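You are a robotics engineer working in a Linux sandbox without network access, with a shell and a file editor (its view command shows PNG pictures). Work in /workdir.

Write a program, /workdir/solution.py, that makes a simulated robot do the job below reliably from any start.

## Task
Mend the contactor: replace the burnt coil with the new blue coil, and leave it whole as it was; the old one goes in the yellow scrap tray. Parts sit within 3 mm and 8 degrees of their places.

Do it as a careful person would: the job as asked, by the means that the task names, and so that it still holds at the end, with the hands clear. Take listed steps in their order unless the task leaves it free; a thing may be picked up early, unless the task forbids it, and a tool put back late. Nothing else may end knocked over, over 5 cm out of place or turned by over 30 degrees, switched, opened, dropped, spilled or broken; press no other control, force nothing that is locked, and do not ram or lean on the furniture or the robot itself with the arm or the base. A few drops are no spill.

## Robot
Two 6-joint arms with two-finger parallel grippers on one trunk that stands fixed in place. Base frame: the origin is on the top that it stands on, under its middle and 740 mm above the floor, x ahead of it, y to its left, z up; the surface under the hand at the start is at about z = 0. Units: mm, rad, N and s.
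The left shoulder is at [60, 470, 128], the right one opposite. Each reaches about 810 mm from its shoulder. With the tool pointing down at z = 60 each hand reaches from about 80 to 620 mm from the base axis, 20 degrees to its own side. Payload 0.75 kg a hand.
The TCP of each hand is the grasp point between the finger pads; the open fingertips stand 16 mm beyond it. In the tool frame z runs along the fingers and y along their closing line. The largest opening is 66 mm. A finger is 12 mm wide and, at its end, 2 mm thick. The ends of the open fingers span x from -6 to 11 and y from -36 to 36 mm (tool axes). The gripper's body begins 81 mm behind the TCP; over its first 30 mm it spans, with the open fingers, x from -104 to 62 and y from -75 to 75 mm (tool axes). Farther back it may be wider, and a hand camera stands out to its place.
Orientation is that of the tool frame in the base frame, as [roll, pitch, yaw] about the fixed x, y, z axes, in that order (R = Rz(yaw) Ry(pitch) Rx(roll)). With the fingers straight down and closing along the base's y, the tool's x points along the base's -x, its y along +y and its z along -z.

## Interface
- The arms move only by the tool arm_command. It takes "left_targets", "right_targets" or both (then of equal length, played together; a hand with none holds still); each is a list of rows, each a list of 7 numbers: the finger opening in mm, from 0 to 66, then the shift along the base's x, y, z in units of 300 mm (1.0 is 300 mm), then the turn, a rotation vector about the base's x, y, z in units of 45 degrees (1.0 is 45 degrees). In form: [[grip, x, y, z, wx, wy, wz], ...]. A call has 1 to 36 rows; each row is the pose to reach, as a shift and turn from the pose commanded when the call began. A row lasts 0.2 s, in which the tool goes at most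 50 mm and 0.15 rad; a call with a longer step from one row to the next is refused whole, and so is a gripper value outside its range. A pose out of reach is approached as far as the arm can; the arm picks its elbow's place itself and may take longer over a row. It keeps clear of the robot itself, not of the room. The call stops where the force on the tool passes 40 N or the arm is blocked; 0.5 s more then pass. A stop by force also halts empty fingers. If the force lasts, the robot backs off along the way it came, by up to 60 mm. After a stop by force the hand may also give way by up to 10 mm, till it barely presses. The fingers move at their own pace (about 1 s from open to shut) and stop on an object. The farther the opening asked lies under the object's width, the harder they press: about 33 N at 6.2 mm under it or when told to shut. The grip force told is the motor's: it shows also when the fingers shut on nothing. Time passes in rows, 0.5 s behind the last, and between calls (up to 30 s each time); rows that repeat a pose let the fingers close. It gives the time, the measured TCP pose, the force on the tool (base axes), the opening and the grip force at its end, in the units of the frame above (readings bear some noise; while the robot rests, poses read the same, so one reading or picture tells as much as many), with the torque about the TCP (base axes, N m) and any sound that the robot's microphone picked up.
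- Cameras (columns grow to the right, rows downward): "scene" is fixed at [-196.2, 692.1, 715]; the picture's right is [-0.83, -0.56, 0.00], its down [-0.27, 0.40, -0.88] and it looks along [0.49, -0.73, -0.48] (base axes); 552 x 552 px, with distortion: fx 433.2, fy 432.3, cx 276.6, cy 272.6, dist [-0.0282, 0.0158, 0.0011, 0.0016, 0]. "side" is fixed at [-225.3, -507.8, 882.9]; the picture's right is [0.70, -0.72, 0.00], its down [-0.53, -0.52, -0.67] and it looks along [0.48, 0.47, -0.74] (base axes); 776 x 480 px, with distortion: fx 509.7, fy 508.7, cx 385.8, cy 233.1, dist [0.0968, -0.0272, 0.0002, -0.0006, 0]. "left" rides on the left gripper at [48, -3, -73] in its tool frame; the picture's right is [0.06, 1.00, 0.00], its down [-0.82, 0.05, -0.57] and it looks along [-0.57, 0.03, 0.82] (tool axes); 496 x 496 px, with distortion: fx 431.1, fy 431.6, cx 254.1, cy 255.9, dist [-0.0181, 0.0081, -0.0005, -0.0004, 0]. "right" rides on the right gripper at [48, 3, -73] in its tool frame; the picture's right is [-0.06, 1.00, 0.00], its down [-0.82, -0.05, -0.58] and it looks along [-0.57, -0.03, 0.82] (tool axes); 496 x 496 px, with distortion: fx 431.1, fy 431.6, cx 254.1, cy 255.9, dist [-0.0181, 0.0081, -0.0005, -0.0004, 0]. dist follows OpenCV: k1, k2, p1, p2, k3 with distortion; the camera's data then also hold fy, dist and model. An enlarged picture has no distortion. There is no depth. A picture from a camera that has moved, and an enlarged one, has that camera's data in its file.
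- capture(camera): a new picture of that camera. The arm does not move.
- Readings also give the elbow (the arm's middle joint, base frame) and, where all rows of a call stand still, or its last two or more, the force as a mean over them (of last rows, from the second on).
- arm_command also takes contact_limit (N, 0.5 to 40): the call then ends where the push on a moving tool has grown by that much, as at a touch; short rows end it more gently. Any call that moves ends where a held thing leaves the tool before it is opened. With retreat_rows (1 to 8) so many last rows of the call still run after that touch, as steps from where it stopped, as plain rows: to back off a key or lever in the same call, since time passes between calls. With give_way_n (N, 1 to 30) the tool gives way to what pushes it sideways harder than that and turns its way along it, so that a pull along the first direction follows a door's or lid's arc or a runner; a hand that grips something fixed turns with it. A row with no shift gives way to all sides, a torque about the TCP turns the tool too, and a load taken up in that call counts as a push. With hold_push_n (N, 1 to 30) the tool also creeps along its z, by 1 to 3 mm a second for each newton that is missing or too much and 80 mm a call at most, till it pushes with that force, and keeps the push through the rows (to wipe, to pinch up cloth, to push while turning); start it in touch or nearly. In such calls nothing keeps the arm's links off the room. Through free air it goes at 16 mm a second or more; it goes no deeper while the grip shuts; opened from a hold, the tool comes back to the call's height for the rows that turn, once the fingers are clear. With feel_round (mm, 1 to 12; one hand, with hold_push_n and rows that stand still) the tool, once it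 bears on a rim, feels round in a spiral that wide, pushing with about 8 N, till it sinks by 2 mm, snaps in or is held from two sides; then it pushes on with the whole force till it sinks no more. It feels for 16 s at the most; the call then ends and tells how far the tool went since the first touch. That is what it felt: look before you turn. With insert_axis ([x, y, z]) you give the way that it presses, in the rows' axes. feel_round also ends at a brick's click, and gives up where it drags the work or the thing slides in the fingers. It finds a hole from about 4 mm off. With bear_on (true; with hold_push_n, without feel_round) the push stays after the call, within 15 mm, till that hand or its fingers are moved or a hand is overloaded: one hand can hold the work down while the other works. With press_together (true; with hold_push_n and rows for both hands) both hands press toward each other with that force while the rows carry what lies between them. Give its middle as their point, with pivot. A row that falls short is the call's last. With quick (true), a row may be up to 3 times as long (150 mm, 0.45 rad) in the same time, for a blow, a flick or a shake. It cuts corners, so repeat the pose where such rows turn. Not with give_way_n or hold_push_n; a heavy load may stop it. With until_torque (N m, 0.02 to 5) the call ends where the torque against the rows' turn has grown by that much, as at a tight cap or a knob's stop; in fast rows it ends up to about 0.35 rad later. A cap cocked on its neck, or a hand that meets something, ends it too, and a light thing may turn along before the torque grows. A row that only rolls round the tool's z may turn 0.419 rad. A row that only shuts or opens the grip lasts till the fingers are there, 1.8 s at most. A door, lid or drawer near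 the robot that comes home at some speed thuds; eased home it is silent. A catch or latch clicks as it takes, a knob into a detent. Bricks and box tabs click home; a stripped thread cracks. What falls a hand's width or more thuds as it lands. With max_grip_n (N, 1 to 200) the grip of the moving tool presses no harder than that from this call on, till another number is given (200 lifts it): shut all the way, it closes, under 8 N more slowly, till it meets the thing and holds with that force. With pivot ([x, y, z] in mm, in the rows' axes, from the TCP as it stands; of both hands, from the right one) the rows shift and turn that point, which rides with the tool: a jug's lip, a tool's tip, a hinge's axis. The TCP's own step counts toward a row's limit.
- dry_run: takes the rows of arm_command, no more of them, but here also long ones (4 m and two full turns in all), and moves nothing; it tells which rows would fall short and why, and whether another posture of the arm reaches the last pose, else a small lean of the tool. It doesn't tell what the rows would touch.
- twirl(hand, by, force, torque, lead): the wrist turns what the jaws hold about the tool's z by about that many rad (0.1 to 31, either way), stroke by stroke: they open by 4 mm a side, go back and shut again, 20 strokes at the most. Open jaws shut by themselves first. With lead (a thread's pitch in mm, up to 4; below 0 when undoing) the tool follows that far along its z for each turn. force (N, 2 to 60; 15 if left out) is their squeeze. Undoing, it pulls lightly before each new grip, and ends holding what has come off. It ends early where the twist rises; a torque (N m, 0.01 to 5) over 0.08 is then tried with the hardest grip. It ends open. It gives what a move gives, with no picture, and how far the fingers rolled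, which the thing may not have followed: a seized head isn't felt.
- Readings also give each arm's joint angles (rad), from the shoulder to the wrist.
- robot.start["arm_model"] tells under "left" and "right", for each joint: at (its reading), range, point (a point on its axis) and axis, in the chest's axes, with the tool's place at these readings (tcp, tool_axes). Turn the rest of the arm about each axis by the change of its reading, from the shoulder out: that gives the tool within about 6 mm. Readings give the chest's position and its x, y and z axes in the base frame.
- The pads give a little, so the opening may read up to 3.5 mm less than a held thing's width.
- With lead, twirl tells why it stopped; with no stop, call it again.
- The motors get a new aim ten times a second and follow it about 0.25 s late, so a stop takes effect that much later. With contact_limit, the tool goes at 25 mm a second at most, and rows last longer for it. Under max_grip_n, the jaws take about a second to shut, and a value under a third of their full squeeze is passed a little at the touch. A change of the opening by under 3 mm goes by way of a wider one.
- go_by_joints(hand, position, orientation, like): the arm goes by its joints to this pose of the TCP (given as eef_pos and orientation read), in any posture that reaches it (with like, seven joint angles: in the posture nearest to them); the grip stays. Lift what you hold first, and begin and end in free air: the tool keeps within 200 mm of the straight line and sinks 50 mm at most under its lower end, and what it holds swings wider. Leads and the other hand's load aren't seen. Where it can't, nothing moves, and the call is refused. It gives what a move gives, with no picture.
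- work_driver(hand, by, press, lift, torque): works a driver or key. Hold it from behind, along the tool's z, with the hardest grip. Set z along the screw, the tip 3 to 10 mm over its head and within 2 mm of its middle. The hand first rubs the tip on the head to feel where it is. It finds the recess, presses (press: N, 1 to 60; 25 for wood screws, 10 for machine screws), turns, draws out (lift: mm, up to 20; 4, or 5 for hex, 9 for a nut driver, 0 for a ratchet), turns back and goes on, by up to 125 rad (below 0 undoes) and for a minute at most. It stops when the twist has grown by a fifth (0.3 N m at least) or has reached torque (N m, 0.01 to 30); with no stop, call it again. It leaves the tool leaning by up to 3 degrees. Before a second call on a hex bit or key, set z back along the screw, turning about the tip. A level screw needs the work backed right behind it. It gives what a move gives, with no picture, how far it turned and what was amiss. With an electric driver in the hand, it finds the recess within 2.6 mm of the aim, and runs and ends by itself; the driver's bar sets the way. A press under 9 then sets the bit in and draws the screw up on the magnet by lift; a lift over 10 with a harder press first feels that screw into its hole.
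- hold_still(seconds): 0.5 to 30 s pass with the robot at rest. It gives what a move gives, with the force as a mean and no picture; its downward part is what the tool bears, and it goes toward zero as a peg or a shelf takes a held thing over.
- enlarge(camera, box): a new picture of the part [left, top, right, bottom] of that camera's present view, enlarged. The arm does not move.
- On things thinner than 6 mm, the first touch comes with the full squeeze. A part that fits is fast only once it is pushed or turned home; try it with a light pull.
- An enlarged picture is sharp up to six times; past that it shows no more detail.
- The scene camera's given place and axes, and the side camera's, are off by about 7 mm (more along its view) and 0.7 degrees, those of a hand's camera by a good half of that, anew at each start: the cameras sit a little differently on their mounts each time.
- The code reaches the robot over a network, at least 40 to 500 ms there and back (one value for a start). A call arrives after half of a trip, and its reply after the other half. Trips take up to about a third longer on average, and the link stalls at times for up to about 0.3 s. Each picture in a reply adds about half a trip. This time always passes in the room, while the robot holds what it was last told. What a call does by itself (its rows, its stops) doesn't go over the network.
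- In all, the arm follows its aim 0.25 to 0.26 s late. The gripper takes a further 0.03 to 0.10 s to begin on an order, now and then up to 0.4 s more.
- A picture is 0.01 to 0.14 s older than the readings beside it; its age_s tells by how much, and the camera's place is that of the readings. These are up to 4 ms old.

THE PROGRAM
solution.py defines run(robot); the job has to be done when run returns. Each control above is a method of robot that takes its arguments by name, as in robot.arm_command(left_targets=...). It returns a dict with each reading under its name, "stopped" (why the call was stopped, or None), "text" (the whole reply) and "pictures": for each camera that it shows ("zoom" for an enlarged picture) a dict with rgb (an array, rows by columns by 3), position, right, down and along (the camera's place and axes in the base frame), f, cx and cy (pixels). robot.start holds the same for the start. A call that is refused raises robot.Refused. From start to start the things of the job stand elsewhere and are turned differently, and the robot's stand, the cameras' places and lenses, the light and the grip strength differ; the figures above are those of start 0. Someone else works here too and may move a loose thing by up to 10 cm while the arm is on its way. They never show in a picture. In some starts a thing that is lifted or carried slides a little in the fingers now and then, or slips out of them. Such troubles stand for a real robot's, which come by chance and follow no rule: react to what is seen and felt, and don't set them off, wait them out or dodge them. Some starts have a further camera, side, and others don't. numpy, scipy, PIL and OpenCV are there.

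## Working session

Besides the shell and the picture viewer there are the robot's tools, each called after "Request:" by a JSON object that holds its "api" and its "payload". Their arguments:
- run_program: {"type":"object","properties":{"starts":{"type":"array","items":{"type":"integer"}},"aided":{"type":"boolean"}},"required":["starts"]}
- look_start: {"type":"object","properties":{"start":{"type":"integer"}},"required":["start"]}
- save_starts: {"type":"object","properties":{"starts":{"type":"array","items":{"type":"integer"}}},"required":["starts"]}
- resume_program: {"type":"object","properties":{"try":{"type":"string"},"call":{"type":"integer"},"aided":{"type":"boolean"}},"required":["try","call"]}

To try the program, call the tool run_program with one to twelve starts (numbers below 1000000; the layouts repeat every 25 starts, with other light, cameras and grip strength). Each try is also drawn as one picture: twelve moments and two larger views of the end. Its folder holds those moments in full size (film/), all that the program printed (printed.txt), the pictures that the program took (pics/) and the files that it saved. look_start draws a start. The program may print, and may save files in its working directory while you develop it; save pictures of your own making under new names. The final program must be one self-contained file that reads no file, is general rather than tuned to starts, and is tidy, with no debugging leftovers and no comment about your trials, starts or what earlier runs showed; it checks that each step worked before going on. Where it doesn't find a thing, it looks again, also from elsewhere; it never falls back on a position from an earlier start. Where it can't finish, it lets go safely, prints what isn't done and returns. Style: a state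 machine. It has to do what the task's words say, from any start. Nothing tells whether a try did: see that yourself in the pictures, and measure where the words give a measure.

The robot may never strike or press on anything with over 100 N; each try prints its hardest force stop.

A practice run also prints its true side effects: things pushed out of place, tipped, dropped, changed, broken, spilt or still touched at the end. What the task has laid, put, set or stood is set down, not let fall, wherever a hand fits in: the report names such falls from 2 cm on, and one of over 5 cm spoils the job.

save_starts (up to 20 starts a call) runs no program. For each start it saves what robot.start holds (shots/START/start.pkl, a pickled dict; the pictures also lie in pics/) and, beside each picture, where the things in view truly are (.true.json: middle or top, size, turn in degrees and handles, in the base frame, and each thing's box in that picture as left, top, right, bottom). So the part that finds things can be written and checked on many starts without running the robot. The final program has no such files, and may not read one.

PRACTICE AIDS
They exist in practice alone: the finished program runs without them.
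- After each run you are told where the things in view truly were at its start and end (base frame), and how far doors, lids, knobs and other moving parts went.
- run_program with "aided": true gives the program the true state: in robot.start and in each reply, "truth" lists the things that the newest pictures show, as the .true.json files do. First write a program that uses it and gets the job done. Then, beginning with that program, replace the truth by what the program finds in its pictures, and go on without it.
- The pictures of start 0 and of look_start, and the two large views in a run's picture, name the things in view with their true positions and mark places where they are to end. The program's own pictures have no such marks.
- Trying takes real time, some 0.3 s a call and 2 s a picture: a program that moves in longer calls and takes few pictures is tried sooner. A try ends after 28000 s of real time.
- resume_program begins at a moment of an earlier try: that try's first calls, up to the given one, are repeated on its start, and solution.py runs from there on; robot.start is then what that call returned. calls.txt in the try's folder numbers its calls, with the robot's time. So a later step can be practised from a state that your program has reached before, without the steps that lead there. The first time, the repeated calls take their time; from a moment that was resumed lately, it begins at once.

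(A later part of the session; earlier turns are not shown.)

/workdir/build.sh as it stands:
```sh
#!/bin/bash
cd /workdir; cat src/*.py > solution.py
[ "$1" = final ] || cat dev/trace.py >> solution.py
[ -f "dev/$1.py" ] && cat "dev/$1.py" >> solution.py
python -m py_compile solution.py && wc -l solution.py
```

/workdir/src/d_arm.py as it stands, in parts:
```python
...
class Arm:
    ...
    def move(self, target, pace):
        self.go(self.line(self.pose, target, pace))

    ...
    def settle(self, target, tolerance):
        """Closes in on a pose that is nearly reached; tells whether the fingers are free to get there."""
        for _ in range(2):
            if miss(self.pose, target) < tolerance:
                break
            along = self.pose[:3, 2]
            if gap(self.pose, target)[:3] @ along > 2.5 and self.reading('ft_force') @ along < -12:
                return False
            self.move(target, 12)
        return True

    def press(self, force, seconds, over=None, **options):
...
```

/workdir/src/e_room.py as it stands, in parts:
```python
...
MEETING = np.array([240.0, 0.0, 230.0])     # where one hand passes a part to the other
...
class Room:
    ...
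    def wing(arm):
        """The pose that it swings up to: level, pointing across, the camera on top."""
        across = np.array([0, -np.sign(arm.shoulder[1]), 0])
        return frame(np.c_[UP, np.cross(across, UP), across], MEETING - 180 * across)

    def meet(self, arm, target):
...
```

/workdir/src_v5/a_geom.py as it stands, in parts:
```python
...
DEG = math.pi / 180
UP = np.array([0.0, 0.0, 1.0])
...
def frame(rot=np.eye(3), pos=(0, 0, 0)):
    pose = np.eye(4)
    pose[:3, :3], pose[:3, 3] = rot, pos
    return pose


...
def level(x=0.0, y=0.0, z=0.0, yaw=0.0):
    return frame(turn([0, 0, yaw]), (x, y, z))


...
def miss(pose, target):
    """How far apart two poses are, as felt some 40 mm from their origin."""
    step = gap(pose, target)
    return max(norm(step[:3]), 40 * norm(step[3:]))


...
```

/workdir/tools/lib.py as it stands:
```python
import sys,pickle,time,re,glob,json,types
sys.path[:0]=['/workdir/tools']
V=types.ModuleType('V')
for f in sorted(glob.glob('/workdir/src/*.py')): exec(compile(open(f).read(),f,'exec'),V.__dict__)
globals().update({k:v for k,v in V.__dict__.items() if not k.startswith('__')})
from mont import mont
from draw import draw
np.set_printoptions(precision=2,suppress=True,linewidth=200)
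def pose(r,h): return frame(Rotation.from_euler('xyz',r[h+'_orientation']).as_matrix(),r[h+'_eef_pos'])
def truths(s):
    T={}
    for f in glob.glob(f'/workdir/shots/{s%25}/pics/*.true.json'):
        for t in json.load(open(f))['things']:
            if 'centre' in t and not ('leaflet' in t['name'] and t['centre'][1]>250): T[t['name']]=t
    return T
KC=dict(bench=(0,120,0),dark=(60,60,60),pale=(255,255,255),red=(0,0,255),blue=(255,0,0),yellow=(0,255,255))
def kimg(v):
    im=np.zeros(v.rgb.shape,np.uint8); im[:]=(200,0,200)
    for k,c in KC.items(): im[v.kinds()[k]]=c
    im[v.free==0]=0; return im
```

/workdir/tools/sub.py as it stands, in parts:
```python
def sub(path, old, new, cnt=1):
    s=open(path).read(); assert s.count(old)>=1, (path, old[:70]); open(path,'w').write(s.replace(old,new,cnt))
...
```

```bash
cd /workdir && cat tools/show.py; sed -n 80,130p dev/trace.py
```

```text
from lib import *
# show.py run cols scale n[:name] ...
SH=dict(housing=housing_shape(),cover=cover_shape(),armature=armature_shape(),retainer=retainer_shape(),burnt=coil_shape('burnt','brown','steel'),new=coil_shape('blue','blue','brass'),tray=tray_shape())
def load(run): return pickle.load(open(glob.glob(f'/workdir/runs/{run}')[0]+'/log.pkl','rb'))
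def view(L,n,f=None):
    d=L['views'][n]; F=[x for x in L['fits'] if x['n']==n]; f=f or (F[-1] if F else None); T=f['cam'] if f else np.eye(4)
    v=View(dict(rgb=cv2.imdecode(d['jpg'],1),f=d['focal'][0],fy=d['focal'][1],cx=d['centre'][0],cy=d['centre'][1],right=T[:3,0],down=T[:3,1],along=T[:3,2],position=T[:3,3]))
    if f: v.free=np.unpackbits(f['free'])[:v.free.size].reshape(v.free.shape).copy()
    return v
if __name__=='__main__':
    ims=[]
    for a in sys.argv[3:]:
        if 'start' in a: L=load(a); continue
        n,_,name=a.partition(':'); n=int(n); F=[x for x in L['fits'] if x['n']==n and x['name']==name]
        f=max(F,key=lambda x:x['sup']*x['count']) if F else None; v=view(L,n,f)
        ims.append(draw(V,v,[(SH[name],f['pose'])] if f else [],float(sys.argv[2]),0.75,text=f"{a} "+(f"{f['sup']:.2f}/{f['count']}" if f else '')))
    cv2.imwrite('/workdir/view/a.png',mont(ims,int(sys.argv[1])))
    setattr(Job, name, w)
for _s in State:
    if hasattr(Job, _s.name.lower()): _wrap(_s.name.lower())
_N = [0]
class _Robot:
    def __init__(s, r): s.r = r; s.start = r.start; s.Refused = r.Refused
    def __getattr__(s, k):
        def call(**a):
            _N[0] += 1; r = getattr(s.r, k)(**a)
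            if 'truth' in r:
                if k == 'capture':
                    for t in r['truth']:
                        if 'centre' in t and any(w in t['name'] for w in ('coil', 'arc', 'armat', 'tray')):
                            key = t['name']; val = (t['centre'], t['yaw'], t.get('tilt'))
                            if _TR.get(key) != val: _TR[key] = val; _say('      TRUE', key, *val)
                _T[1] = r['truth']
            return r
        return call
_TR = {}
_run = run
def run(robot):
    t0 = _tm.process_time()
    try: _run(_Robot(robot))
    except Exception: print(_tb.format_exc()[-900:]); _say(_tb.format_exc())
    j = _J[0]
    if j: _L['room'] = dict(vars(j.room)); _say('offsets', j.right.state[:6] / DEG, j.left.state[:6] / DEG)
    _say('cpu', round(_tm.process_time() - t0), 'pictures', len(_L['views']))
    open('trace.txt', 'w').write('\n'.join(_L['lines'])); _pk.dump(_L, open('log.pkl', 'wb'))
```

```bash
cd /workdir/tools && python show.py 3 0.9 037_start98 83:burnt 84:burnt 87:burnt 91:burnt 95:burnt 117:burnt; cd ..; grep -n "" runs/037_start98/calls.txt | sed -n 354,358p | cut -c1-600
```

```text
354:354 884.8 s arm_command
355:355 885.6 s arm_command
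356:356 886.5 s arm_command
357:357 886.6 s capture
358:358 887.7 s arm_command
```

View /workdir/view/a.png

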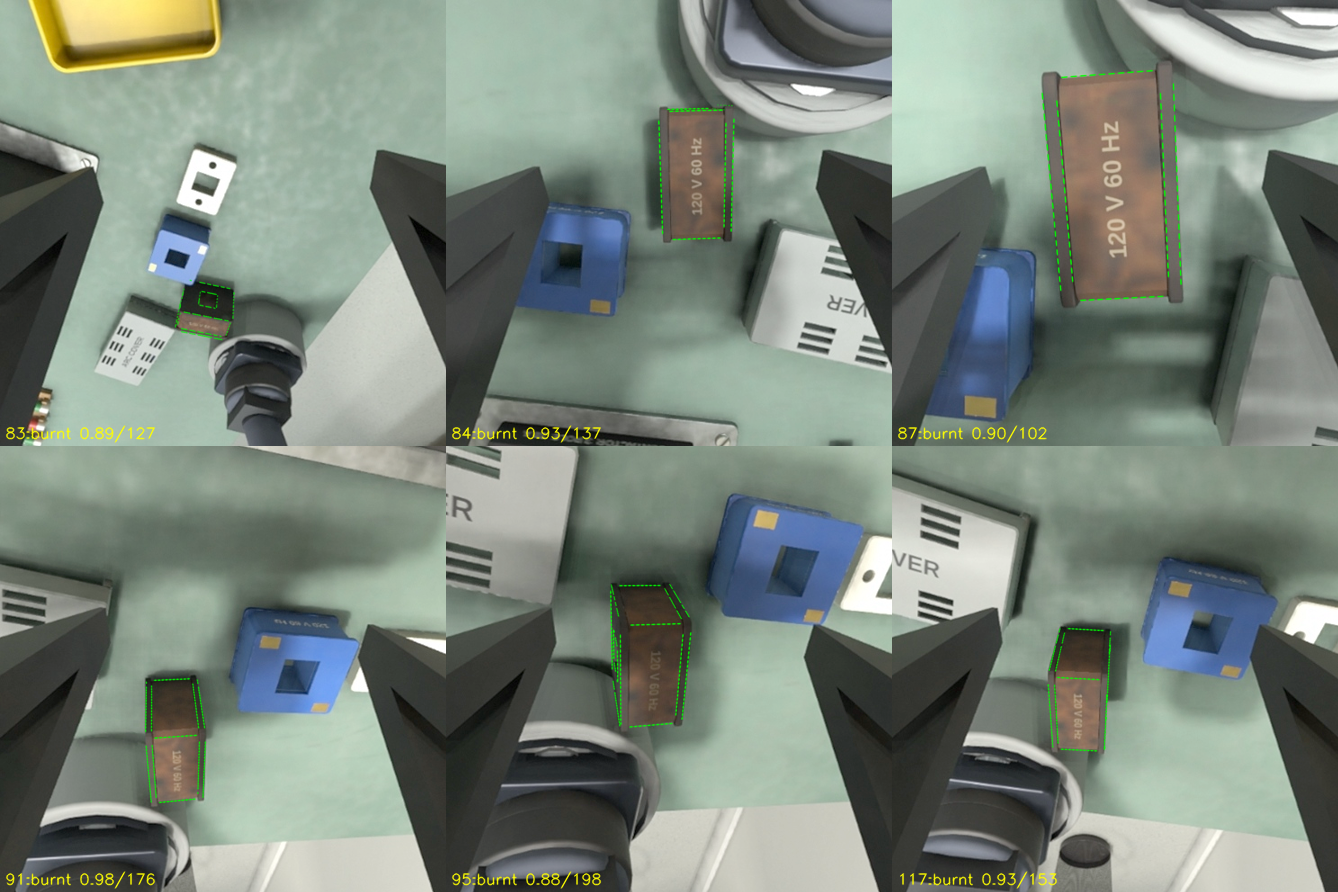

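```bash
cd /workdir && cat tools/sub.py && python - <<'E'
import sys; sys.path.insert(0,'tools')
from sub import *
sub(D,'''        """Closes in on a pose that is nearly reached; tells whether the fingers are free to get there."""''','''        """Closes in on a pose that is nearly reached; tells whether the arm and fingers are free to get there."""''')
sub(D,'''            self.move(target, 12)
        return True
''','''            self.move(target, 12)
        return miss(self.pose, target) < tolerance + 10
''')
sub(E,'''        """The pose that it swings up to: level, pointing across, the camera on top."""
        across = np.array([0, -np.sign(arm.shoulder[1]), 0])
        return frame(np.c_[UP, np.cross(across, UP), across], MEETING - 180 * across)
''','''        """The pose that it swings up to: level, pointing across, the camera all but on top (a pole of the angles)."""
        across = np.array([0, -np.sign(arm.shoulder[1]), 0])
        return frame(np.c_[UP, np.cross(across, UP), across], MEETING - 180 * across) @ level(yaw=3 * DEG)
''')
E
./build.sh && cat src/b_shapes.py
```

```text
def sub(path, old, new, cnt=1):
    s=open(path).read(); assert s.count(old)>=1, (path, old[:70]); open(path,'w').write(s.replace(old,new,cnt))
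def between(path, start, end, new):
    s=open(path).read(); i=s.index(start); j=s.index(end,i) if end else len(s); open(path,'w').write(s[:i]+new+s[j:])
A,B,C,D,E,F=[f'/workdir/src/{n}.py' for n in 'a_geom b_shapes c_vision d_arm e_room f_job'.split()]
2025 solution.py

# ---------------------------------------------------------------- shapes of the things

# Log brightness, log(red / green) and log(blue / green) of each material.
MATERIALS = {
    'bench': (4.8, -0.16, -0.12), 'steel': (4.9, 0.0, 0.0), 'black': (3.7, 0.0, 0.0),
    'core': (4.4, 0.0, 0.0), 'brass': (4.8, 0.3, -0.7), 'red': (4.3, 0.9, 0.0),
    'white': (5.3, 0.0, -0.08), 'grey': (4.8, 0.0, 0.0), 'blue': (4.5, -0.55, 0.6),
    'burnt': (3.6, 0.05, 0.0), 'brown': (4.1, 0.3, -0.22), 'yellow': (4.8, 0.2, -1.3),
    'shade': (3.6, 0.0, 0.0), 'any': (np.nan, np.nan, np.nan),
}
SIDE_SHADING = 0.35
FINGERTIP = 16.0


class Shape:
    """A rigid thing: boxes that hide what is behind them, and points along its edges."""

    def __init__(self):
        self.boxes = np.zeros((0, 6))
        self.colours = np.zeros((0, 3))
        self.discs = np.zeros(0, bool)
        self.points = np.zeros((0, 3))
        self.tangents = np.zeros((0, 3))
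        self.level_only = self.steep_only = slice(0)    # points that make good edges in some attitudes only

    def _edge(self, points, tangents):
        self.points = np.vstack([self.points, points])
        self.tangents = np.vstack([self.tangents, np.broadcast_to(tangents, points.shape)])

    def _solid(self, material, x, y, half_x, half_y, low, high, disc=False):
        self.boxes = np.vstack([self.boxes, [x - half_x, y - half_y, low, x + half_x, y + half_y, high]])
        self.colours = np.vstack([self.colours, MATERIALS[material]])
        self.discs = np.r_[self.discs, disc]

    def line(self, start, end, trim=1.0, pitch=2.5):
        start, end = np.array(start, float), np.array(end, float)
        length = norm(end - start)
        count = max(0, round((length - 2 * trim) / pitch))
        along = trim + (np.arange(count) + 0.5) / count * (length - 2 * trim)
        self._edge(start + along[:, None] * unit(end - start), unit(end - start))

    def box(self, material, x, y, half_x, half_y, low, high, edges='top', trim=1.0, pitch=2.5):
        self._solid(material, x, y, half_x, half_y, low, high)
        corners = [(x + i * half_x, y + j * half_y) for i, j in ((1, 1), (-1, 1), (-1, -1), (1, -1))]
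        for here, there in zip(corners, corners[1:] + corners[:1]):
            if 'top' in edges:
                self.line((*here, high), (*there, high), trim, pitch)
            if 'foot' in edges:
                self.line((*here, low), (*there, low), trim, pitch)
            if 'upright' in edges:
                self.line((*here, low), (*here, high), 1.0, pitch)

    def disc(self, material, x, y, radius, low, high):
        self._solid(material, x, y, radius, radius, low, high, True)
        angle = np.arange(10) * math.pi / 5
        cos, sin, zero = np.cos(angle), np.sin(angle), np.zeros(10)
        self._edge(np.c_[x + radius * cos, y + radius * sin, zero + high], np.c_[-sin, cos, zero])

    def joined(self, other, height):
        both = Shape()
        both.boxes = np.vstack([self.boxes, other.boxes + [0, 0, height] * 2])
        both.colours = np.vstack([self.colours, other.colours])
        both.discs = np.r_[self.discs, other.discs]
        both.points = np.vstack([self.points, other.points + [0, 0, height]])
        both.tangents = np.vstack([self.tangents, other.tangents])
        return both

    def marked(self, pose):
        """The mask of the points that show as edges at this pose."""
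        mask = np.ones(len(self.points), bool)
        mask[self.steep_only if abs(pose[2, 2]) > 0.7 else self.level_only] = False
        return mask

    def distance(self, pose, points):
        """How far the nearest of the points is from the shape; below 0 inside it."""
        local = apply(inv(pose), points)[:, None]
        return np.maximum(self.boxes[:, :3] - local, local - self.boxes[:, 3:]).max(2).min()

    def cast(self, pose, origin, rays):
        """How far along each ray the shape is met, and its colour there."""
        boxes = np.float32(self.boxes - np.tile(apply(inv(pose), origin), 2)).T[:, :, None]
        rays = np.ascontiguousarray((rays @ pose[:3, :3]).T, np.float32)[:, None]
        rays[abs(rays) < 1e-9] = 1e-9
        one, two = boxes[:3] / rays, boxes[3:] / rays
        entries = np.minimum(one, two)
        near, far = entries.max(0), np.maximum(one, two).min(0)
        met = (near <= far) & (near > 0)
        discs = boxes[:, self.discs]
        off = near[self.discs] * rays[:2] - (discs[:2] + discs[3:5]) / 2
        met[self.discs] &= np.hypot(*off) < (discs[3] - discs[0]) / 2
        near = np.where(met, near, np.inf)
        first, each = near.argmin(0), np.arange(near.shape[1])
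        colours = self.colours[first]
        colours[:, 0] -= SIDE_SHADING * (1 - abs(pose[2, entries[:, first, each].argmax(0)]))
        return near[first, each], colours


# Each shape has its origin in the middle of its foot, x along its length and z up.

def housing_shape():
    shape = Shape()
    shape.box('steel', 0, 0, 74.9, 49.8, 0, 3.7, 'top', 5, 4)
    shape.box('black', 0, 0, 51.6, 37.6, 3.7, 20, 'top foot', 3, 4)
    for x, half in ((-34.2, 5.2), (0, 8.3), (34.2, 5.2)):
        shape.box('black', x, 0, half, 8.8, 20, 54.8, '')
        shape.box('core', x, 0, half, 8.8, 54.8, 55)
    for end in (-1, 1):
        shape.box('black', end * 47.25, 0, 4.55, 26.7, 20, 69.2, 'upright', pitch=4)
        for side in (-1, 1):
            shape.line((end * 47.25 + side * 4.55, -6.8, 69.2), (end * 47.25 + side * 4.55, 6.8, 69.2))
            shape.box('black', end * 47.25, side * 16.75, 4.55, 9.95, 69.2, 85.2, 'upright top')
            shape.disc('any', end * 67, side * 41, 4.3, 3.7, 4.9)
        for x in (-30, 0, 30):
            shape.box('brass', x, end * 32.7, 7, 4.8, 20, 20.8, pitch=2)
    return shape


def cover_shape():
    shape = Shape()
    shape.box('grey', 0, 0, 55.8, 26.7, 8.2, 24, 'top foot upright', 3)
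    for side in (-1, 1):
        shape.box('grey', side * 54.4, 0, 1.4, 26.7, 0, 8.2, 'foot upright')
    shape.level_only = slice(len(shape.points), None)
    for x, y, side in itertools.product((-27, 0, 27), (13.1, 18.1, 23.1), (-1, 1)):
        shape.box('shade', x, side * y, 7.2, 1.4, 8.18, 24.02, 'top foot', 0.5, 3)
    return shape


def armature_shape():
    shape = Shape()
    shape.box('red', 0, 0, 41.2, 16.1, 9.7, 22.2, 'top foot', 3)
    shape.box('black', 0, 0, 40.4, 9.2, 0.2, 9.7, '')
    shape.box('core', 0, 0, 40.4, 9.2, 0, 0.2, 'foot')
    for end in (-1, 1):
        shape.box('red', end * 45.85, 0, 4.65, 6.1, 9.7, 17, 'top foot')
    for x in (-27, 0, 27):
        shape.box('brass', x, 0, 4.8, 14.9, 22.2, 23.6)
        for side in (-1, 1):
            shape.disc('steel', x, side * 11, 2.9, 23.6, 24)
    return shape


def retainer_shape():
    shape = Shape()
    shape.box('white', 0, 0, 25.9, 17.9, 0, 9, 'top foot', 4, 2)
    shape.box('any', 0, 0, 8.7, 9.7, -0.02, 9.02, 'top foot', pitch=2)
    for end in (-1, 1):
        shape.disc('any', end * 18, 0, 2.8, 8.9, 9.02)
    return shape


def coil_shape(bobbin, winding, pads=None):
    shape = Shape()
    shape.box(bobbin, 0, 0, 24.9, 22, 23.5, 26, 'top', 4, 2)
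    shape.box(bobbin, 0, 0, 24.9, 22, 0, 2.5, 'foot', 4, 2)
    shape.box('any', 0, 0, 8.6, 9.5, -0.02, 26.02, 'top foot', pitch=2)
    for end in (-1, 1) if pads else ():
        shape.box(pads, end * 18, -end * 17.5, 4.4, 2.9, 26, 26.2, trim=0.7, pitch=1.5)
    shape.steep_only = slice(len(shape.points), None)
    shape.box(winding, 0, 0, 23.5, 20.5, 2.5, 23.5, 'top foot upright', 4, 2)
    return shape


def bench_shape():
    shape = Shape()
    shape.box('bench', 0, 0, 2000, 2000, -500, -2, '')
    return shape


def tray_shape():
    shape = Shape()
    shape.box('yellow', 0, 0, 64.8, 54.8, 0, 4, 'foot', 12, 2)
    for side in (-1, 1):
        shape.box('yellow', side * 63.3, 0, 1.5, 54.8, 4, 30, '')
        shape.box('yellow', 0, side * 53.3, 64.8, 1.5, 4, 30, '')
        shape.line((side * 64.8, -55, 30), (side * 64.8, 55, 30), 12, 1.5)
        shape.line((-65, side * 54.8, 30), (65, side * 54.8, 30), 12, 1.5)
    return shape


@functools.cache
def gripper_shape(opening):
    """The room that fingers, body and camera take up, in the tool frame."""
    shape = Shape()
    for side, back in itertools.product((-1, 1), range(0, 96, 6)):
        thick, end = 2 + 0.45 * (back + 3), FINGERTIP - back
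        shape.box('black', 4 - 0.09 * back, side * (opening + thick) / 2, 5.5 + 0.275 * back, thick / 2,
                  end - 6, end, trim=0, pitch=max(2, back / 4))
    for x, half_x, half_y, end in ((0, 30, 75, -81), (-21, 83, 25, -81), (52, 15, 20, -55)):
        shape.box('black', x, 0, half_x, half_y, -130, end, trim=0, pitch=10)
    return shape


def finger_outlines(opening):
    """For each finger, in the tool frame: the edge that the hand's camera sees, from outer to inner."""
    outline = np.array([(15, 15.5, -15), (9.3, 0.1, 16), (-0.9, 0, 15.8), (-25, 6.7, -50)])
    return [(outline + [0, opening / 2, 0]) * [1, side, 1] for side in (-1, 1)]


def finger_shape(opening):
    shape = Shape()
    one, other = finger_outlines(opening)
    for outline in (one[::-1], other):
        for start, end in zip(outline, outline[1:]):
            shape.line(start, end, 0.6, 1)
    return shape
```

Request:
{"api": "run_program", "payload": {"starts": [144,145,146,147,148,149,150,151,152,153,154,155], "aided": true}}

```text
start 144: the program ran to its end; ended at 324 s after 261 calls; force stops 0; side effects: none; picture: runs/038_start144/film.png
truly, at the start (base frame, mm): new blue coil middle [322.0, 28.0, 13.0], turned -26.0 degrees; white coil retainer middle [250.0, -70.0, 51.0], turned -90.0 degrees; red armature middle [250.0, -70.0, 72.0], turned -90.0 degrees; grey arc cover middle [250.0, -70.0, 90.0], turned -90.0 degrees; burnt coil middle [250.0, -70.0, 33.0], turned -90.0 degrees; scrap tray top [265.0, -266.0, 4.0], turned -85.0 degrees; insulating tape middle [495.0, -400.0, 10.0], turned 90.0 degrees; leaflet middle [522.0, -33.0, 133.0], turned -96.0 degrees; clear fuse cover middle [320.0, 210.0, 18.0], turned -90.0 degrees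; marker pen middle [595.0, -470.0, 9.0], turned 115.0 degrees; yellow scrap tray middle [265.0, -266.0, 15.0], turned -85.0 degrees; green fuse middle [220.0, 225.0, 15.0], turned -90.0 degrees; clear fuse cover middle [320.0, 270.0, 18.0], turned -90.0 degrees; red fuse middle [220.0, 271.0, 15.0], turned -90.0 degrees; green fuse middle [220.0, 317.0, 15.0], turned -90.0 degrees; clear fuse cover middle [320.0, 330.0, 18.0], turned -90.0 degrees
truly, at the end (base frame, mm): new blue coil middle [250.0, -69.0, 33.0], turned 90.0 degrees; white coil retainer middle [250.0, -70.0, 51.0], turned -90.0 degrees; red armature middle [250.0, -71.0, 72.0], turned -90.0 degrees; grey arc cover middle [250.0, -70.0, 90.0], turned -90.0 degrees; burnt coil middle [266.0, -266.0, 17.0], turned -116.0 degrees; scrap tray top [265.0, -266.0, 4.0], turned -85.0 degrees; clear fuse cover middle [320.0, 330.0, 18.0], turned -90.0 degrees; green fuse middle [220.0, 317.0, 15.0], turned -90.0 degrees; clear fuse cover middle [320.0, 270.0, 18.0], turned -90.0 degrees; red fuse middle [220.0, 271.0, 15.0], turned -90.0 degrees; yellow scrap tray middle [265.0, -266.0, 15.0], turned -85.0 degrees; clear fuse cover middle [320.0, 210.0, 18.0], turned -90.0 degrees; insulating tape middle [495.0, -400.0, 10.0], turned 90.0 degrees; green fuse middle [220.0, 225.0, 15.0], turned -90.0 degrees; leaflet middle [554.0, 510.0, 133.0], turned -90.0 degrees; marker pen middle [595.0, -470.0, 9.0], turned 115.0 degrees
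The contactor is mended and the burnt coil lies in the scrap tray.

start 145: the program ran to its end; ended at 352 s after 241 calls; force stops 0; side effects: none; picture: runs/038_start145/film.png
truly, at the start (base frame, mm): new blue coil middle [113.0, -79.0, 13.0], turned 61.0 degrees; white coil retainer middle [250.0, -120.0, 51.0], turned -90.0 degrees; grey arc cover middle [250.0, -120.0, 90.0], turned -90.0 degrees; burnt coil middle [250.0, -120.0, 33.0], turned -90.0 degrees; scrap tray top [298.0, -316.0, 4.0], turned -67.0 degrees; leaflet middle [554.0, 460.0, 133.0], turned -90.0 degrees; yellow scrap tray middle [298.0, -316.0, 15.0], turned -67.0 degrees; clear fuse cover middle [320.0, 280.0, 18.0], turned -90.0 degrees; insulating tape middle [495.0, -450.0, 10.0], turned 90.0 degrees; clear fuse cover middle [320.0, 220.0, 18.0], turned -90.0 degrees; green fuse middle [220.0, 267.0, 15.0], turned -90.0 degrees; red fuse middle [220.0, 221.0, 15.0], turned -90.0 degrees; clear fuse cover middle [320.0, 160.0, 18.0], turned -90.0 degrees; marker pen middle [595.0, -520.0, 9.0], turned 115.0 degrees; leaflet middle [527.0, -38.0, 133.0], turned -84.0 degrees; green fuse middle [220.0, 175.0, 15.0], turned -90.0 degrees
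truly, at the end (base frame, mm): new blue coil middle [250.0, -120.0, 33.0], turned 90.0 degrees; white coil retainer middle [251.0, -119.0, 51.0], turned -90.0 degrees; grey arc cover middle [250.0, -120.0, 90.0], turned -90.0 degrees; burnt coil middle [299.0, -317.0, 17.0], turned -127.0 degrees; scrap tray top [298.0, -316.0, 4.0], turned -67.0 degrees; yellow scrap tray middle [298.0, -316.0, 15.0], turned -67.0 degrees; clear fuse cover middle [320.0, 280.0, 18.0], turned -90.0 degrees; green fuse middle [220.0, 267.0, 15.0], turned -90.0 degrees; clear fuse cover middle [320.0, 220.0, 18.0], turned -90.0 degrees; leaflet middle [554.0, 460.0, 133.0], turned -90.0 degrees; red fuse middle [220.0, 221.0, 15.0], turned -90.0 degrees; insulating tape middle [495.0, -450.0, 10.0], turned 90.0 degrees; clear fuse cover middle [320.0, 160.0, 18.0], turned -90.0 degrees; green fuse middle [220.0, 175.0, 15.0], turned -90.0 degrees; marker pen middle [595.0, -520.0, 9.0], turned 115.0 degrees; leaflet middle [527.0, -38.0, 133.0], turned -84.0 degrees
The contactor is mended and the burnt coil lies in the scrap tray.

start 146: the program ran to its end; ended at 370 s after 295 calls; force stops 0; side effects: none; picture: runs/038_start146/film.png
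truly, at the start (base frame, mm): new blue coil middle [233.0, 137.0, 13.0], turned 46.0 degrees; white coil retainer middle [250.0, -70.0, 51.0], turned -90.0 degrees; red armature middle [250.0, -70.0, 72.0], turned -90.0 degrees; grey arc cover middle [250.0, -70.0, 90.0], turned -90.0 degrees; burnt coil middle [250.0, -70.0, 33.0], turned -90.0 degrees; scrap tray top [220.0, -257.0, 4.0], turned -104.0 degrees; leaflet middle [482.0, 39.0, 133.0], turned -95.0 degrees; insulating tape middle [495.0, -400.0, 10.0], turned 90.0 degrees; clear fuse cover middle [320.0, 210.0, 18.0], turned -90.0 degrees; marker pen middle [595.0, -470.0, 9.0], turned 115.0 degrees; green fuse middle [220.0, 225.0, 15.0], turned -90.0 degrees; clear fuse cover middle [320.0, 270.0, 18.0], turned -90.0 degrees; red fuse middle [220.0, 271.0, 15.0], turned -90.0 degrees; yellow scrap tray middle [220.0, -257.0, 15.0], turned -104.0 degrees; clear fuse cover middle [320.0, 330.0, 18.0], turned -90.0 degrees; green fuse middle [220.0, 317.0, 15.0], turned -90.0 degrees
truly, at the end (base frame, mm): new blue coil middle [250.0, -69.0, 33.0], turned 90.0 degrees; white coil retainer middle [250.0, -69.0, 51.0], turned -91.0 degrees; red armature middle [250.0, -69.0, 72.0], turned -90.0 degrees; grey arc cover middle [250.0, -70.0, 90.0], turned -90.0 degrees; burnt coil middle [223.0, -256.0, 17.0], turned -104.0 degrees; scrap tray top [220.0, -257.0, 4.0], turned -104.0 degrees; clear fuse cover middle [320.0, 330.0, 18.0], turned -90.0 degrees; green fuse middle [220.0, 317.0, 15.0], turned -90.0 degrees; clear fuse cover middle [320.0, 270.0, 18.0], turned -90.0 degrees; red fuse middle [220.0, 271.0, 15.0], turned -90.0 degrees; insulating tape middle [495.0, -400.0, 10.0], turned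 90.0 degrees; yellow scrap tray middle [220.0, -257.0, 15.0], turned -104.0 degrees; clear fuse cover middle [320.0, 210.0, 18.0], turned -90.0 degrees; leaflet middle [554.0, 510.0, 133.0], turned -90.0 degrees; green fuse middle [220.0, 225.0, 15.0], turned -90.0 degrees; marker pen middle [595.0, -470.0, 9.0], turned 115.0 degrees
GRASP: the retainer is no longer under the hand
The contactor is mended and the burnt coil lies in the scrap tray.

start 147: the program ran to its end; ended at 358 s after 262 calls; force stops 0; side effects: none; picture: runs/038_start147/film.png
truly, at the start (base frame, mm): new blue coil middle [207.0, 131.0, 13.0], turned -137.0 degrees; white coil retainer middle [250.0, -70.0, 51.0], turned -90.0 degrees; red armature middle [250.0, -70.0, 72.0], turned -90.0 degrees; grey arc cover middle [250.0, -70.0, 90.0], turned -90.0 degrees; burnt coil middle [250.0, -70.0, 33.0], turned -90.0 degrees; scrap tray top [223.0, -230.0, 4.0], turned -77.0 degrees; leaflet middle [446.0, -109.0, 133.0], turned -92.0 degrees; clear fuse cover middle [320.0, 210.0, 18.0], turned -90.0 degrees; green fuse middle [220.0, 225.0, 15.0], turned -90.0 degrees; yellow scrap tray middle [223.0, -230.0, 15.0], turned -77.0 degrees; clear fuse cover middle [320.0, 270.0, 18.0], turned -90.0 degrees; red fuse middle [220.0, 271.0, 15.0], turned -90.0 degrees; insulating tape middle [495.0, -400.0, 10.0], turned 90.0 degrees; green fuse middle [220.0, 317.0, 15.0], turned -90.0 degrees; clear fuse cover middle [320.0, 330.0, 18.0], turned -90.0 degrees
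truly, at the end (base frame, mm): new blue coil middle [250.0, -70.0, 33.0], turned -90.0 degrees; white coil retainer middle [250.0, -70.0, 51.0], turned -90.0 degrees; red armature middle [250.0, -69.0, 72.0], turned -90.0 degrees; grey arc cover middle [250.0, -70.0, 90.0], turned -90.0 degrees; burnt coil middle [223.0, -229.0, 17.0], turned -106.0 degrees; scrap tray top [223.0, -230.0, 4.0], turned -77.0 degrees; clear fuse cover middle [320.0, 330.0, 18.0], turned -90.0 degrees; green fuse middle [220.0, 317.0, 15.0], turned -90.0 degrees; clear fuse cover middle [320.0, 270.0, 18.0], turned -90.0 degrees; red fuse middle [220.0, 271.0, 15.0], turned -90.0 degrees; clear fuse cover middle [320.0, 210.0, 18.0], turned -90.0 degrees; insulating tape middle [495.0, -400.0, 10.0], turned 90.0 degrees; green fuse middle [220.0, 225.0, 15.0], turned -90.0 degrees; yellow scrap tray middle [223.0, -230.0, 15.0], turned -77.0 degrees; leaflet middle [554.0, 510.0, 133.0], turned -90.0 degrees; leaflet middle [446.0, -109.0, 133.0], turned -92.0 degrees
The contactor is mended and the burnt coil lies in the scrap tray.

start 148: the program ran to its end; ended at 419 s after 274 calls; force stops 0; side effects: none; picture: runs/038_start148/film.png
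truly, at the start (base frame, mm): new blue coil middle [75.0, 68.0, 13.0], turned -67.0 degrees; white coil retainer middle [250.0, -70.0, 51.0], turned -90.0 degrees; red armature middle [250.0, -70.0, 72.0], turned -90.0 degrees; grey arc cover middle [250.0, -70.0, 90.0], turned -90.0 degrees; burnt coil middle [250.0, -70.0, 33.0], turned -90.0 degrees; scrap tray top [214.0, -290.0, 4.0], turned -63.0 degrees; leaflet middle [439.0, -55.0, 133.0], turned -88.0 degrees; clear fuse cover middle [320.0, 210.0, 18.0], turned -90.0 degrees; green fuse middle [220.0, 225.0, 15.0], turned -90.0 degrees; yellow scrap tray middle [214.0, -290.0, 15.0], turned -63.0 degrees; clear fuse cover middle [320.0, 270.0, 18.0], turned -90.0 degrees; red fuse middle [220.0, 271.0, 15.0], turned -90.0 degrees; green fuse middle [220.0, 317.0, 15.0], turned -90.0 degrees; insulating tape middle [495.0, -400.0, 10.0], turned 90.0 degrees
truly, at the end (base frame, mm): new blue coil middle [250.0, -70.0, 33.0], turned 90.0 degrees; white coil retainer middle [250.0, -69.0, 51.0], turned -90.0 degrees; red armature middle [250.0, -69.0, 72.0], turned -90.0 degrees; grey arc cover middle [250.0, -70.0, 90.0], turned -89.0 degrees; burnt coil middle [214.0, -288.0, 17.0], turned -92.0 degrees; scrap tray top [214.0, -290.0, 4.0], turned -63.0 degrees; clear fuse cover middle [320.0, 270.0, 18.0], turned -90.0 degrees; green fuse middle [220.0, 317.0, 15.0], turned -90.0 degrees; red fuse middle [220.0, 271.0, 15.0], turned -90.0 degrees; yellow scrap tray middle [214.0, -290.0, 15.0], turned -63.0 degrees; clear fuse cover middle [320.0, 210.0, 18.0], turned -90.0 degrees; insulating tape middle [495.0, -400.0, 10.0], turned 90.0 degrees; leaflet middle [554.0, 510.0, 133.0], turned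 -90.0 degrees; green fuse middle [220.0, 225.0, 15.0], turned -90.0 degrees; marker pen middle [595.0, -470.0, 9.0], turned 115.0 degrees; leaflet middle [439.0, -55.0, 133.0], turned -88.0 degrees
GRASP: the new coil is no longer under the hand
The contactor is mended and the burnt coil lies in the scrap tray.

start 149: the program ran to its end; ended at 349 s after 264 calls; force stops 0; side effects: none; picture: runs/038_start149/film.png
truly, at the start (base frame, mm): new blue coil middle [275.0, 62.0, 13.0], turned -173.0 degrees; white coil retainer middle [250.0, -70.0, 51.0], turned -90.0 degrees; red armature middle [250.0, -70.0, 72.0], turned -90.0 degrees; grey arc cover middle [250.0, -70.0, 90.0], turned -90.0 degrees; burnt coil middle [250.0, -70.0, 33.0], turned -90.0 degrees; scrap tray top [276.0, -241.0, 4.0], turned -78.0 degrees; yellow scrap tray middle [276.0, -241.0, 15.0], turned -78.0 degrees; clear fuse cover middle [320.0, 210.0, 18.0], turned -90.0 degrees; leaflet middle [533.0, 16.0, 133.0], turned -74.0 degrees; green fuse middle [220.0, 225.0, 15.0], turned -90.0 degrees; clear fuse cover middle [320.0, 270.0, 18.0], turned -90.0 degrees; red fuse middle [220.0, 271.0, 15.0], turned -90.0 degrees; insulating tape middle [495.0, -400.0, 10.0], turned 90.0 degrees; green fuse middle [220.0, 317.0, 15.0], turned -90.0 degrees; clear fuse cover middle [320.0, 330.0, 18.0], turned -90.0 degrees; marker pen middle [595.0, -470.0, 9.0], turned 115.0 degrees
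truly, at the end (base frame, mm): new blue coil middle [250.0, -69.0, 33.0], turned 90.0 degrees; white coil retainer middle [250.0, -70.0, 51.0], turned -90.0 degrees; red armature middle [250.0, -69.0, 72.0], turned -90.0 degrees; grey arc cover middle [250.0, -70.0, 90.0], turned -90.0 degrees; burnt coil middle [277.0, -242.0, 17.0], turned -108.0 degrees; scrap tray top [276.0, -241.0, 4.0], turned -78.0 degrees; clear fuse cover middle [320.0, 330.0, 18.0], turned -90.0 degrees; green fuse middle [220.0, 317.0, 15.0], turned -90.0 degrees; clear fuse cover middle [320.0, 270.0, 18.0], turned -90.0 degrees; red fuse middle [220.0, 271.0, 15.0], turned -90.0 degrees; yellow scrap tray middle [276.0, -241.0, 15.0], turned -78.0 degrees; clear fuse cover middle [320.0, 210.0, 18.0], turned -90.0 degrees; green fuse middle [220.0, 225.0, 15.0], turned -90.0 degrees; insulating tape middle [495.0, -400.0, 10.0], turned 90.0 degrees; leaflet middle [554.0, 510.0, 133.0], turned -90.0 degrees; marker pen middle [595.0, -470.0, 9.0], turned 115.0 degrees
The contactor is mended and the burnt coil lies in the scrap tray.

start 150: the program ran to its end; ended at 411 s after 237 calls; force stops 0; side effects: none; picture: runs/038_start150/film.png
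truly, at the start (base frame, mm): new blue coil middle [359.0, -128.0, 13.0], turned 43.0 degrees; white coil retainer middle [250.0, -70.0, 51.0], turned -90.0 degrees; red armature middle [250.0, -70.0, 72.0], turned -90.0 degrees; grey arc cover middle [250.0, -70.0, 90.0], turned -90.0 degrees; burnt coil middle [250.0, -70.0, 33.0], turned -90.0 degrees; scrap tray top [130.0, -291.0, 4.0], turned -55.0 degrees; insulating tape middle [495.0, -400.0, 10.0], turned 90.0 degrees; clear fuse cover middle [320.0, 210.0, 18.0], turned -90.0 degrees; marker pen middle [595.0, -470.0, 9.0], turned 115.0 degrees; green fuse middle [220.0, 225.0, 15.0], turned -90.0 degrees; leaflet middle [553.0, -125.0, 133.0], turned -100.0 degrees; clear fuse cover middle [320.0, 270.0, 18.0], turned -90.0 degrees; red fuse middle [220.0, 271.0, 15.0], turned -90.0 degrees; green fuse middle [220.0, 317.0, 15.0], turned -90.0 degrees; clear fuse cover middle [320.0, 330.0, 18.0], turned -90.0 degrees; yellow scrap tray middle [130.0, -291.0, 15.0], turned -55.0 degrees
truly, at the end (base frame, mm): new blue coil middle [250.0, -70.0, 33.0], turned 90.0 degrees; white coil retainer middle [251.0, -70.0, 51.0], turned -90.0 degrees; red armature middle [250.0, -70.0, 72.0], turned -90.0 degrees; grey arc cover middle [250.0, -70.0, 90.0], turned -90.0 degrees; burnt coil middle [128.0, -291.0, 17.0], turned -85.0 degrees; scrap tray top [130.0, -291.0, 4.0], turned -55.0 degrees; clear fuse cover middle [320.0, 330.0, 18.0], turned -90.0 degrees; green fuse middle [220.0, 317.0, 15.0], turned -90.0 degrees; clear fuse cover middle [320.0, 270.0, 18.0], turned -90.0 degrees; red fuse middle [220.0, 271.0, 15.0], turned -90.0 degrees; clear fuse cover middle [320.0, 210.0, 18.0], turned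 -90.0 degrees; green fuse middle [220.0, 225.0, 15.0], turned -90.0 degrees; insulating tape middle [495.0, -400.0, 10.0], turned 90.0 degrees; leaflet middle [554.0, 510.0, 133.0], turned -90.0 degrees; yellow scrap tray middle [130.0, -291.0, 15.0], turned -55.0 degrees; marker pen middle [595.0, -470.0, 9.0], turned 115.0 degrees
The contactor is mended and the burnt coil lies in the scrap tray.

start 151: the program ran to its end; ended at 424 s after 256 calls; force stops 0; side effects: none; picture: runs/038_start151/film.png
truly, at the start (base frame, mm): new blue coil middle [109.0, 4.0, 13.0], turned -176.0 degrees; white coil retainer middle [250.0, -70.0, 51.0], turned -90.0 degrees; red armature middle [250.0, -70.0, 72.0], turned -90.0 degrees; grey arc cover middle [250.0, -70.0, 90.0], turned -90.0 degrees; burnt coil middle [250.0, -70.0, 33.0], turned -90.0 degrees; scrap tray top [200.0, -255.0, 4.0], turned -92.0 degrees; leaflet middle [554.0, 510.0, 133.0], turned -90.0 degrees; yellow scrap tray middle [200.0, -255.0, 15.0], turned -92.0 degrees; clear fuse cover middle [320.0, 330.0, 18.0], turned -90.0 degrees; clear fuse cover middle [320.0, 270.0, 18.0], turned -90.0 degrees; insulating tape middle [495.0, -400.0, 10.0], turned 90.0 degrees; green fuse middle [220.0, 317.0, 15.0], turned -90.0 degrees; red fuse middle [220.0, 271.0, 15.0], turned -90.0 degrees; clear fuse cover middle [320.0, 210.0, 18.0], turned -90.0 degrees; leaflet middle [516.0, -31.0, 133.0], turned -82.0 degrees; green fuse middle [220.0, 225.0, 15.0], turned -90.0 degrees
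truly, at the end (base frame, mm): new blue coil middle [251.0, -69.0, 33.0], turned -90.0 degrees; white coil retainer middle [251.0, -69.0, 51.0], turned -90.0 degrees; red armature middle [250.0, -69.0, 72.0], turned -90.0 degrees; grey arc cover middle [250.0, -70.0, 90.0], turned -90.0 degrees; burnt coil middle [201.0, -257.0, 17.0], turned -92.0 degrees; scrap tray top [200.0, -255.0, 4.0], turned -92.0 degrees; clear fuse cover middle [320.0, 330.0, 18.0], turned -90.0 degrees; green fuse middle [220.0, 317.0, 15.0], turned -90.0 degrees; clear fuse cover middle [320.0, 270.0, 18.0], turned -90.0 degrees; clear fuse cover middle [320.0, 210.0, 18.0], turned -90.0 degrees; yellow scrap tray middle [200.0, -255.0, 15.0], turned -92.0 degrees; insulating tape middle [495.0, -400.0, 10.0], turned 90.0 degrees; green fuse middle [220.0, 225.0, 15.0], turned -90.0 degrees; leaflet middle [554.0, 510.0, 133.0], turned -90.0 degrees; marker pen middle [595.0, -470.0, 9.0], turned 115.0 degrees; leaflet middle [516.0, -31.0, 133.0], turned -82.0 degrees
FIT: the arc cover slipped out of the fingers
The contactor is mended and the burnt coil lies in the scrap tray.

start 152: the program ran to its end; ended at 412 s after 267 calls; force stops 0; side effects: none; picture: runs/038_start152/film.png
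truly, at the start (base frame, mm): new blue coil middle [236.0, 95.0, 13.0], turned -149.0 degrees; white coil retainer middle [250.0, -70.0, 51.0], turned -90.0 degrees; grey arc cover middle [250.0, -70.0, 90.0], turned -90.0 degrees; burnt coil middle [250.0, -70.0, 33.0], turned -90.0 degrees; scrap tray top [202.0, -289.0, 4.0], turned -69.0 degrees; leaflet middle [554.0, 510.0, 133.0], turned -90.0 degrees; yellow scrap tray middle [202.0, -289.0, 15.0], turned -69.0 degrees; clear fuse cover middle [320.0, 330.0, 18.0], turned -90.0 degrees; leaflet middle [476.0, -80.0, 133.0], turned -94.0 degrees; clear fuse cover middle [320.0, 270.0, 18.0], turned -90.0 degrees; insulating tape middle [495.0, -400.0, 10.0], turned 90.0 degrees; green fuse middle [220.0, 317.0, 15.0], turned -90.0 degrees; red fuse middle [220.0, 271.0, 15.0], turned -90.0 degrees; clear fuse cover middle [320.0, 210.0, 18.0], turned -90.0 degrees; green fuse middle [220.0, 225.0, 15.0], turned -90.0 degrees; marker pen middle [595.0, -470.0, 9.0], turned 115.0 degrees
truly, at the end (base frame, mm): new blue coil middle [250.0, -69.0, 33.0], turned -90.0 degrees; white coil retainer middle [250.0, -69.0, 51.0], turned -90.0 degrees; grey arc cover middle [250.0, -70.0, 90.0], turned -90.0 degrees; burnt coil middle [203.0, -290.0, 17.0], turned -98.0 degrees; scrap tray top [202.0, -289.0, 4.0], turned -69.0 degrees; clear fuse cover middle [320.0, 330.0, 18.0], turned -90.0 degrees; clear fuse cover middle [320.0, 270.0, 18.0], turned -90.0 degrees; green fuse middle [220.0, 317.0, 15.0], turned -90.0 degrees; red fuse middle [220.0, 271.0, 15.0], turned -90.0 degrees; yellow scrap tray middle [202.0, -289.0, 15.0], turned -69.0 degrees; insulating tape middle [495.0, -400.0, 10.0],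 turned 90.0 degrees; clear fuse cover middle [320.0, 210.0, 18.0], turned -90.0 degrees; leaflet middle [554.0, 510.0, 133.0], turned -90.0 degrees; green fuse middle [220.0, 225.0, 15.0], turned -90.0 degrees; marker pen middle [595.0, -470.0, 9.0], turned 115.0 degrees; leaflet middle [476.0, -80.0, 133.0], turned -94.0 degrees
The contactor is mended and the burnt coil lies in the scrap tray.

start 153: the program ran to its end; ended at 308 s after 225 calls; force stops 0; side effects: none; picture: runs/038_start153/film.png
truly, at the start (base frame, mm): new blue coil middle [120.0, -16.0, 13.0], turned 7.0 degrees; white coil retainer middle [250.0, -70.0, 51.0], turned -90.0 degrees; red armature middle [250.0, -70.0, 72.0], turned -90.0 degrees; grey arc cover middle [250.0, -70.0, 90.0], turned -90.0 degrees; burnt coil middle [250.0, -70.0, 33.0], turned -90.0 degrees; scrap tray top [163.0, -217.0, 4.0], turned -113.0 degrees; leaflet middle [554.0, 510.0, 133.0], turned -90.0 degrees; clear fuse cover middle [320.0, 330.0, 18.0], turned -90.0 degrees; insulating tape middle [495.0, -400.0, 10.0], turned 90.0 degrees; clear fuse cover middle [320.0, 270.0, 18.0], turned -90.0 degrees; yellow scrap tray middle [163.0, -217.0, 15.0], turned -113.0 degrees; green fuse middle [220.0, 317.0, 15.0], turned -90.0 degrees; red fuse middle [220.0, 271.0, 15.0], turned -90.0 degrees; clear fuse cover middle [320.0, 210.0, 18.0], turned -90.0 degrees; leaflet middle [515.0, -15.0, 133.0], turned -79.0 degrees; marker pen middle [595.0, -470.0, 9.0], turned 115.0 degrees
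truly, at the end (base frame, mm): new blue coil middle [250.0, -69.0, 33.0], turned 90.0 degrees; white coil retainer middle [249.0, -70.0, 51.0], turned -90.0 degrees; red armature middle [251.0, -68.0, 72.0], turned -90.0 degrees; grey arc cover middle [250.0, -70.0, 90.0], turned -90.0 degrees; burnt coil middle [164.0, -217.0, 17.0], turned -83.0 degrees; scrap tray top [163.0, -217.0, 4.0], turned -113.0 degrees; clear fuse cover middle [320.0, 330.0, 18.0], turned -90.0 degrees; green fuse middle [220.0, 317.0, 15.0], turned -90.0 degrees; clear fuse cover middle [320.0, 270.0, 18.0], turned -90.0 degrees; red fuse middle [220.0, 271.0, 15.0], turned -90.0 degrees; clear fuse cover middle [320.0, 210.0, 18.0], turned -90.0 degrees; insulating tape middle [495.0, -400.0, 10.0], turned 90.0 degrees; green fuse middle [220.0, 225.0, 15.0], turned -90.0 degrees; leaflet middle [554.0, 510.0, 133.0], turned -90.0 degrees; yellow scrap tray middle [163.0, -217.0, 15.0], turned -113.0 degrees; marker pen middle [595.0, -470.0, 9.0], turned 115.0 degrees
The contactor is mended and the burnt coil lies in the scrap tray.

start 154: the program ran to its end; ended at 358 s after 245 calls; force stops 0; side effects: none; picture: runs/038_start154/film.png
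truly, at the start (base frame, mm): new blue coil middle [125.0, 43.0, 13.0], turned -72.0 degrees; white coil retainer middle [250.0, -70.0, 51.0], turned -90.0 degrees; red armature middle [250.0, -70.0, 72.0], turned -90.0 degrees; grey arc cover middle [250.0, -70.0, 90.0], turned -90.0 degrees; burnt coil middle [250.0, -70.0, 33.0], turned -90.0 degrees; scrap tray top [318.0, -303.0, 4.0], turned -84.0 degrees; yellow scrap tray middle [318.0, -303.0, 15.0], turned -84.0 degrees; clear fuse cover middle [320.0, 210.0, 18.0], turned -90.0 degrees; insulating tape middle [495.0, -400.0, 10.0], turned 90.0 degrees; leaflet middle [547.0, -41.0, 133.0], turned -81.0 degrees; green fuse middle [220.0, 225.0, 15.0], turned -90.0 degrees; clear fuse cover middle [320.0, 270.0, 18.0], turned -90.0 degrees; red fuse middle [220.0, 271.0, 15.0], turned -90.0 degrees; clear fuse cover middle [320.0, 330.0, 18.0], turned -90.0 degrees; marker pen middle [595.0, -470.0, 9.0], turned 115.0 degrees
truly, at the end (base frame, mm): new blue coil middle [251.0, -70.0, 33.0], turned -90.0 degrees; white coil retainer middle [250.0, -69.0, 51.0], turned -90.0 degrees; red armature middle [251.0, -69.0, 72.0], turned -90.0 degrees; grey arc cover middle [250.0, -70.0, 90.0], turned -90.0 degrees; burnt coil middle [323.0, -301.0, 17.0], turned -114.0 degrees; scrap tray top [318.0, -303.0, 4.0], turned -84.0 degrees; clear fuse cover middle [320.0, 330.0, 18.0], turned -90.0 degrees; yellow scrap tray middle [318.0, -303.0, 15.0], turned -84.0 degrees; clear fuse cover middle [320.0, 270.0, 18.0], turned -90.0 degrees; red fuse middle [220.0, 271.0, 15.0], turned -90.0 degrees; clear fuse cover middle [320.0, 210.0, 18.0], turned -90.0 degrees; green fuse middle [220.0, 225.0, 15.0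], turned -90.0 degrees; insulating tape middle [495.0, -400.0, 10.0], turned 90.0 degrees; leaflet middle [554.0, 510.0, 133.0], turned -90.0 degrees; marker pen middle [595.0, -470.0, 9.0], turned 115.0 degrees
The contactor is mended and the burnt coil lies in the scrap tray.

start 155: the program ran to its end; ended at 428 s after 270 calls; force stops 0; side effects: none; picture: runs/038_start155/film.png
truly, at the start (base frame, mm): new blue coil middle [311.0, 90.0, 13.0], turned 43.0 degrees; white coil retainer middle [250.0, -70.0, 51.0], turned -90.0 degrees; grey arc cover middle [250.0, -70.0, 90.0], turned -90.0 degrees; burnt coil middle [250.0, -70.0, 33.0], turned -90.0 degrees; scrap tray top [136.0, -283.0, 4.0], turned -114.0 degrees; leaflet middle [491.0, -106.0, 133.0], turned -89.0 degrees; clear fuse cover middle [320.0, 210.0, 18.0], turned -90.0 degrees; clear fuse cover middle [320.0, 270.0, 18.0], turned -90.0 degrees; green fuse middle [220.0, 225.0, 15.0], turned -90.0 degrees; red fuse middle [220.0, 271.0, 15.0], turned -90.0 degrees; clear fuse cover middle [320.0, 330.0, 18.0], turned -90.0 degrees; green fuse middle [220.0, 317.0, 15.0], turned -90.0 degrees; yellow scrap tray middle [136.0, -283.0, 15.0], turned -114.0 degrees; insulating tape middle [495.0, -400.0, 10.0], turned 90.0 degrees
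truly, at the end (base frame, mm): new blue coil middle [250.0, -70.0, 33.0], turned 90.0 degrees; white coil retainer middle [251.0, -69.0, 51.0], turned -90.0 degrees; red armature middle [249.0, -70.0, 72.0], turned -90.0 degrees; grey arc cover middle [250.0, -70.0, 90.0], turned -90.0 degrees; burnt coil middle [137.0, -283.0, 17.0], turned -83.0 degrees; scrap tray top [136.0, -283.0, 4.0], turned -114.0 degrees; clear fuse cover middle [320.0, 330.0, 18.0], turned -90.0 degrees; clear fuse cover middle [320.0, 270.0, 18.0], turned -90.0 degrees; green fuse middle [220.0, 317.0, 15.0], turned -90.0 degrees; red fuse middle [220.0, 271.0, 15.0], turned -90.0 degrees; clear fuse cover middle [320.0, 210.0, 18.0], turned -90.0 degrees; green fuse middle [220.0, 225.0, 15.0], turned -90.0 degrees; insulating tape middle [495.0, -400.0, 10.0], turned 90.0 degrees; leaflet middle [554.0, 510.0, 133.0], turned -90.0 degrees; yellow scrap tray middle [136.0, -283.0, 15.0], turned -114.0 degrees; marker pen middle [595.0, -470.0, 9.0], turned 115.0 degrees
The contactor is mended and the burnt coil lies in the scrap tray.
```

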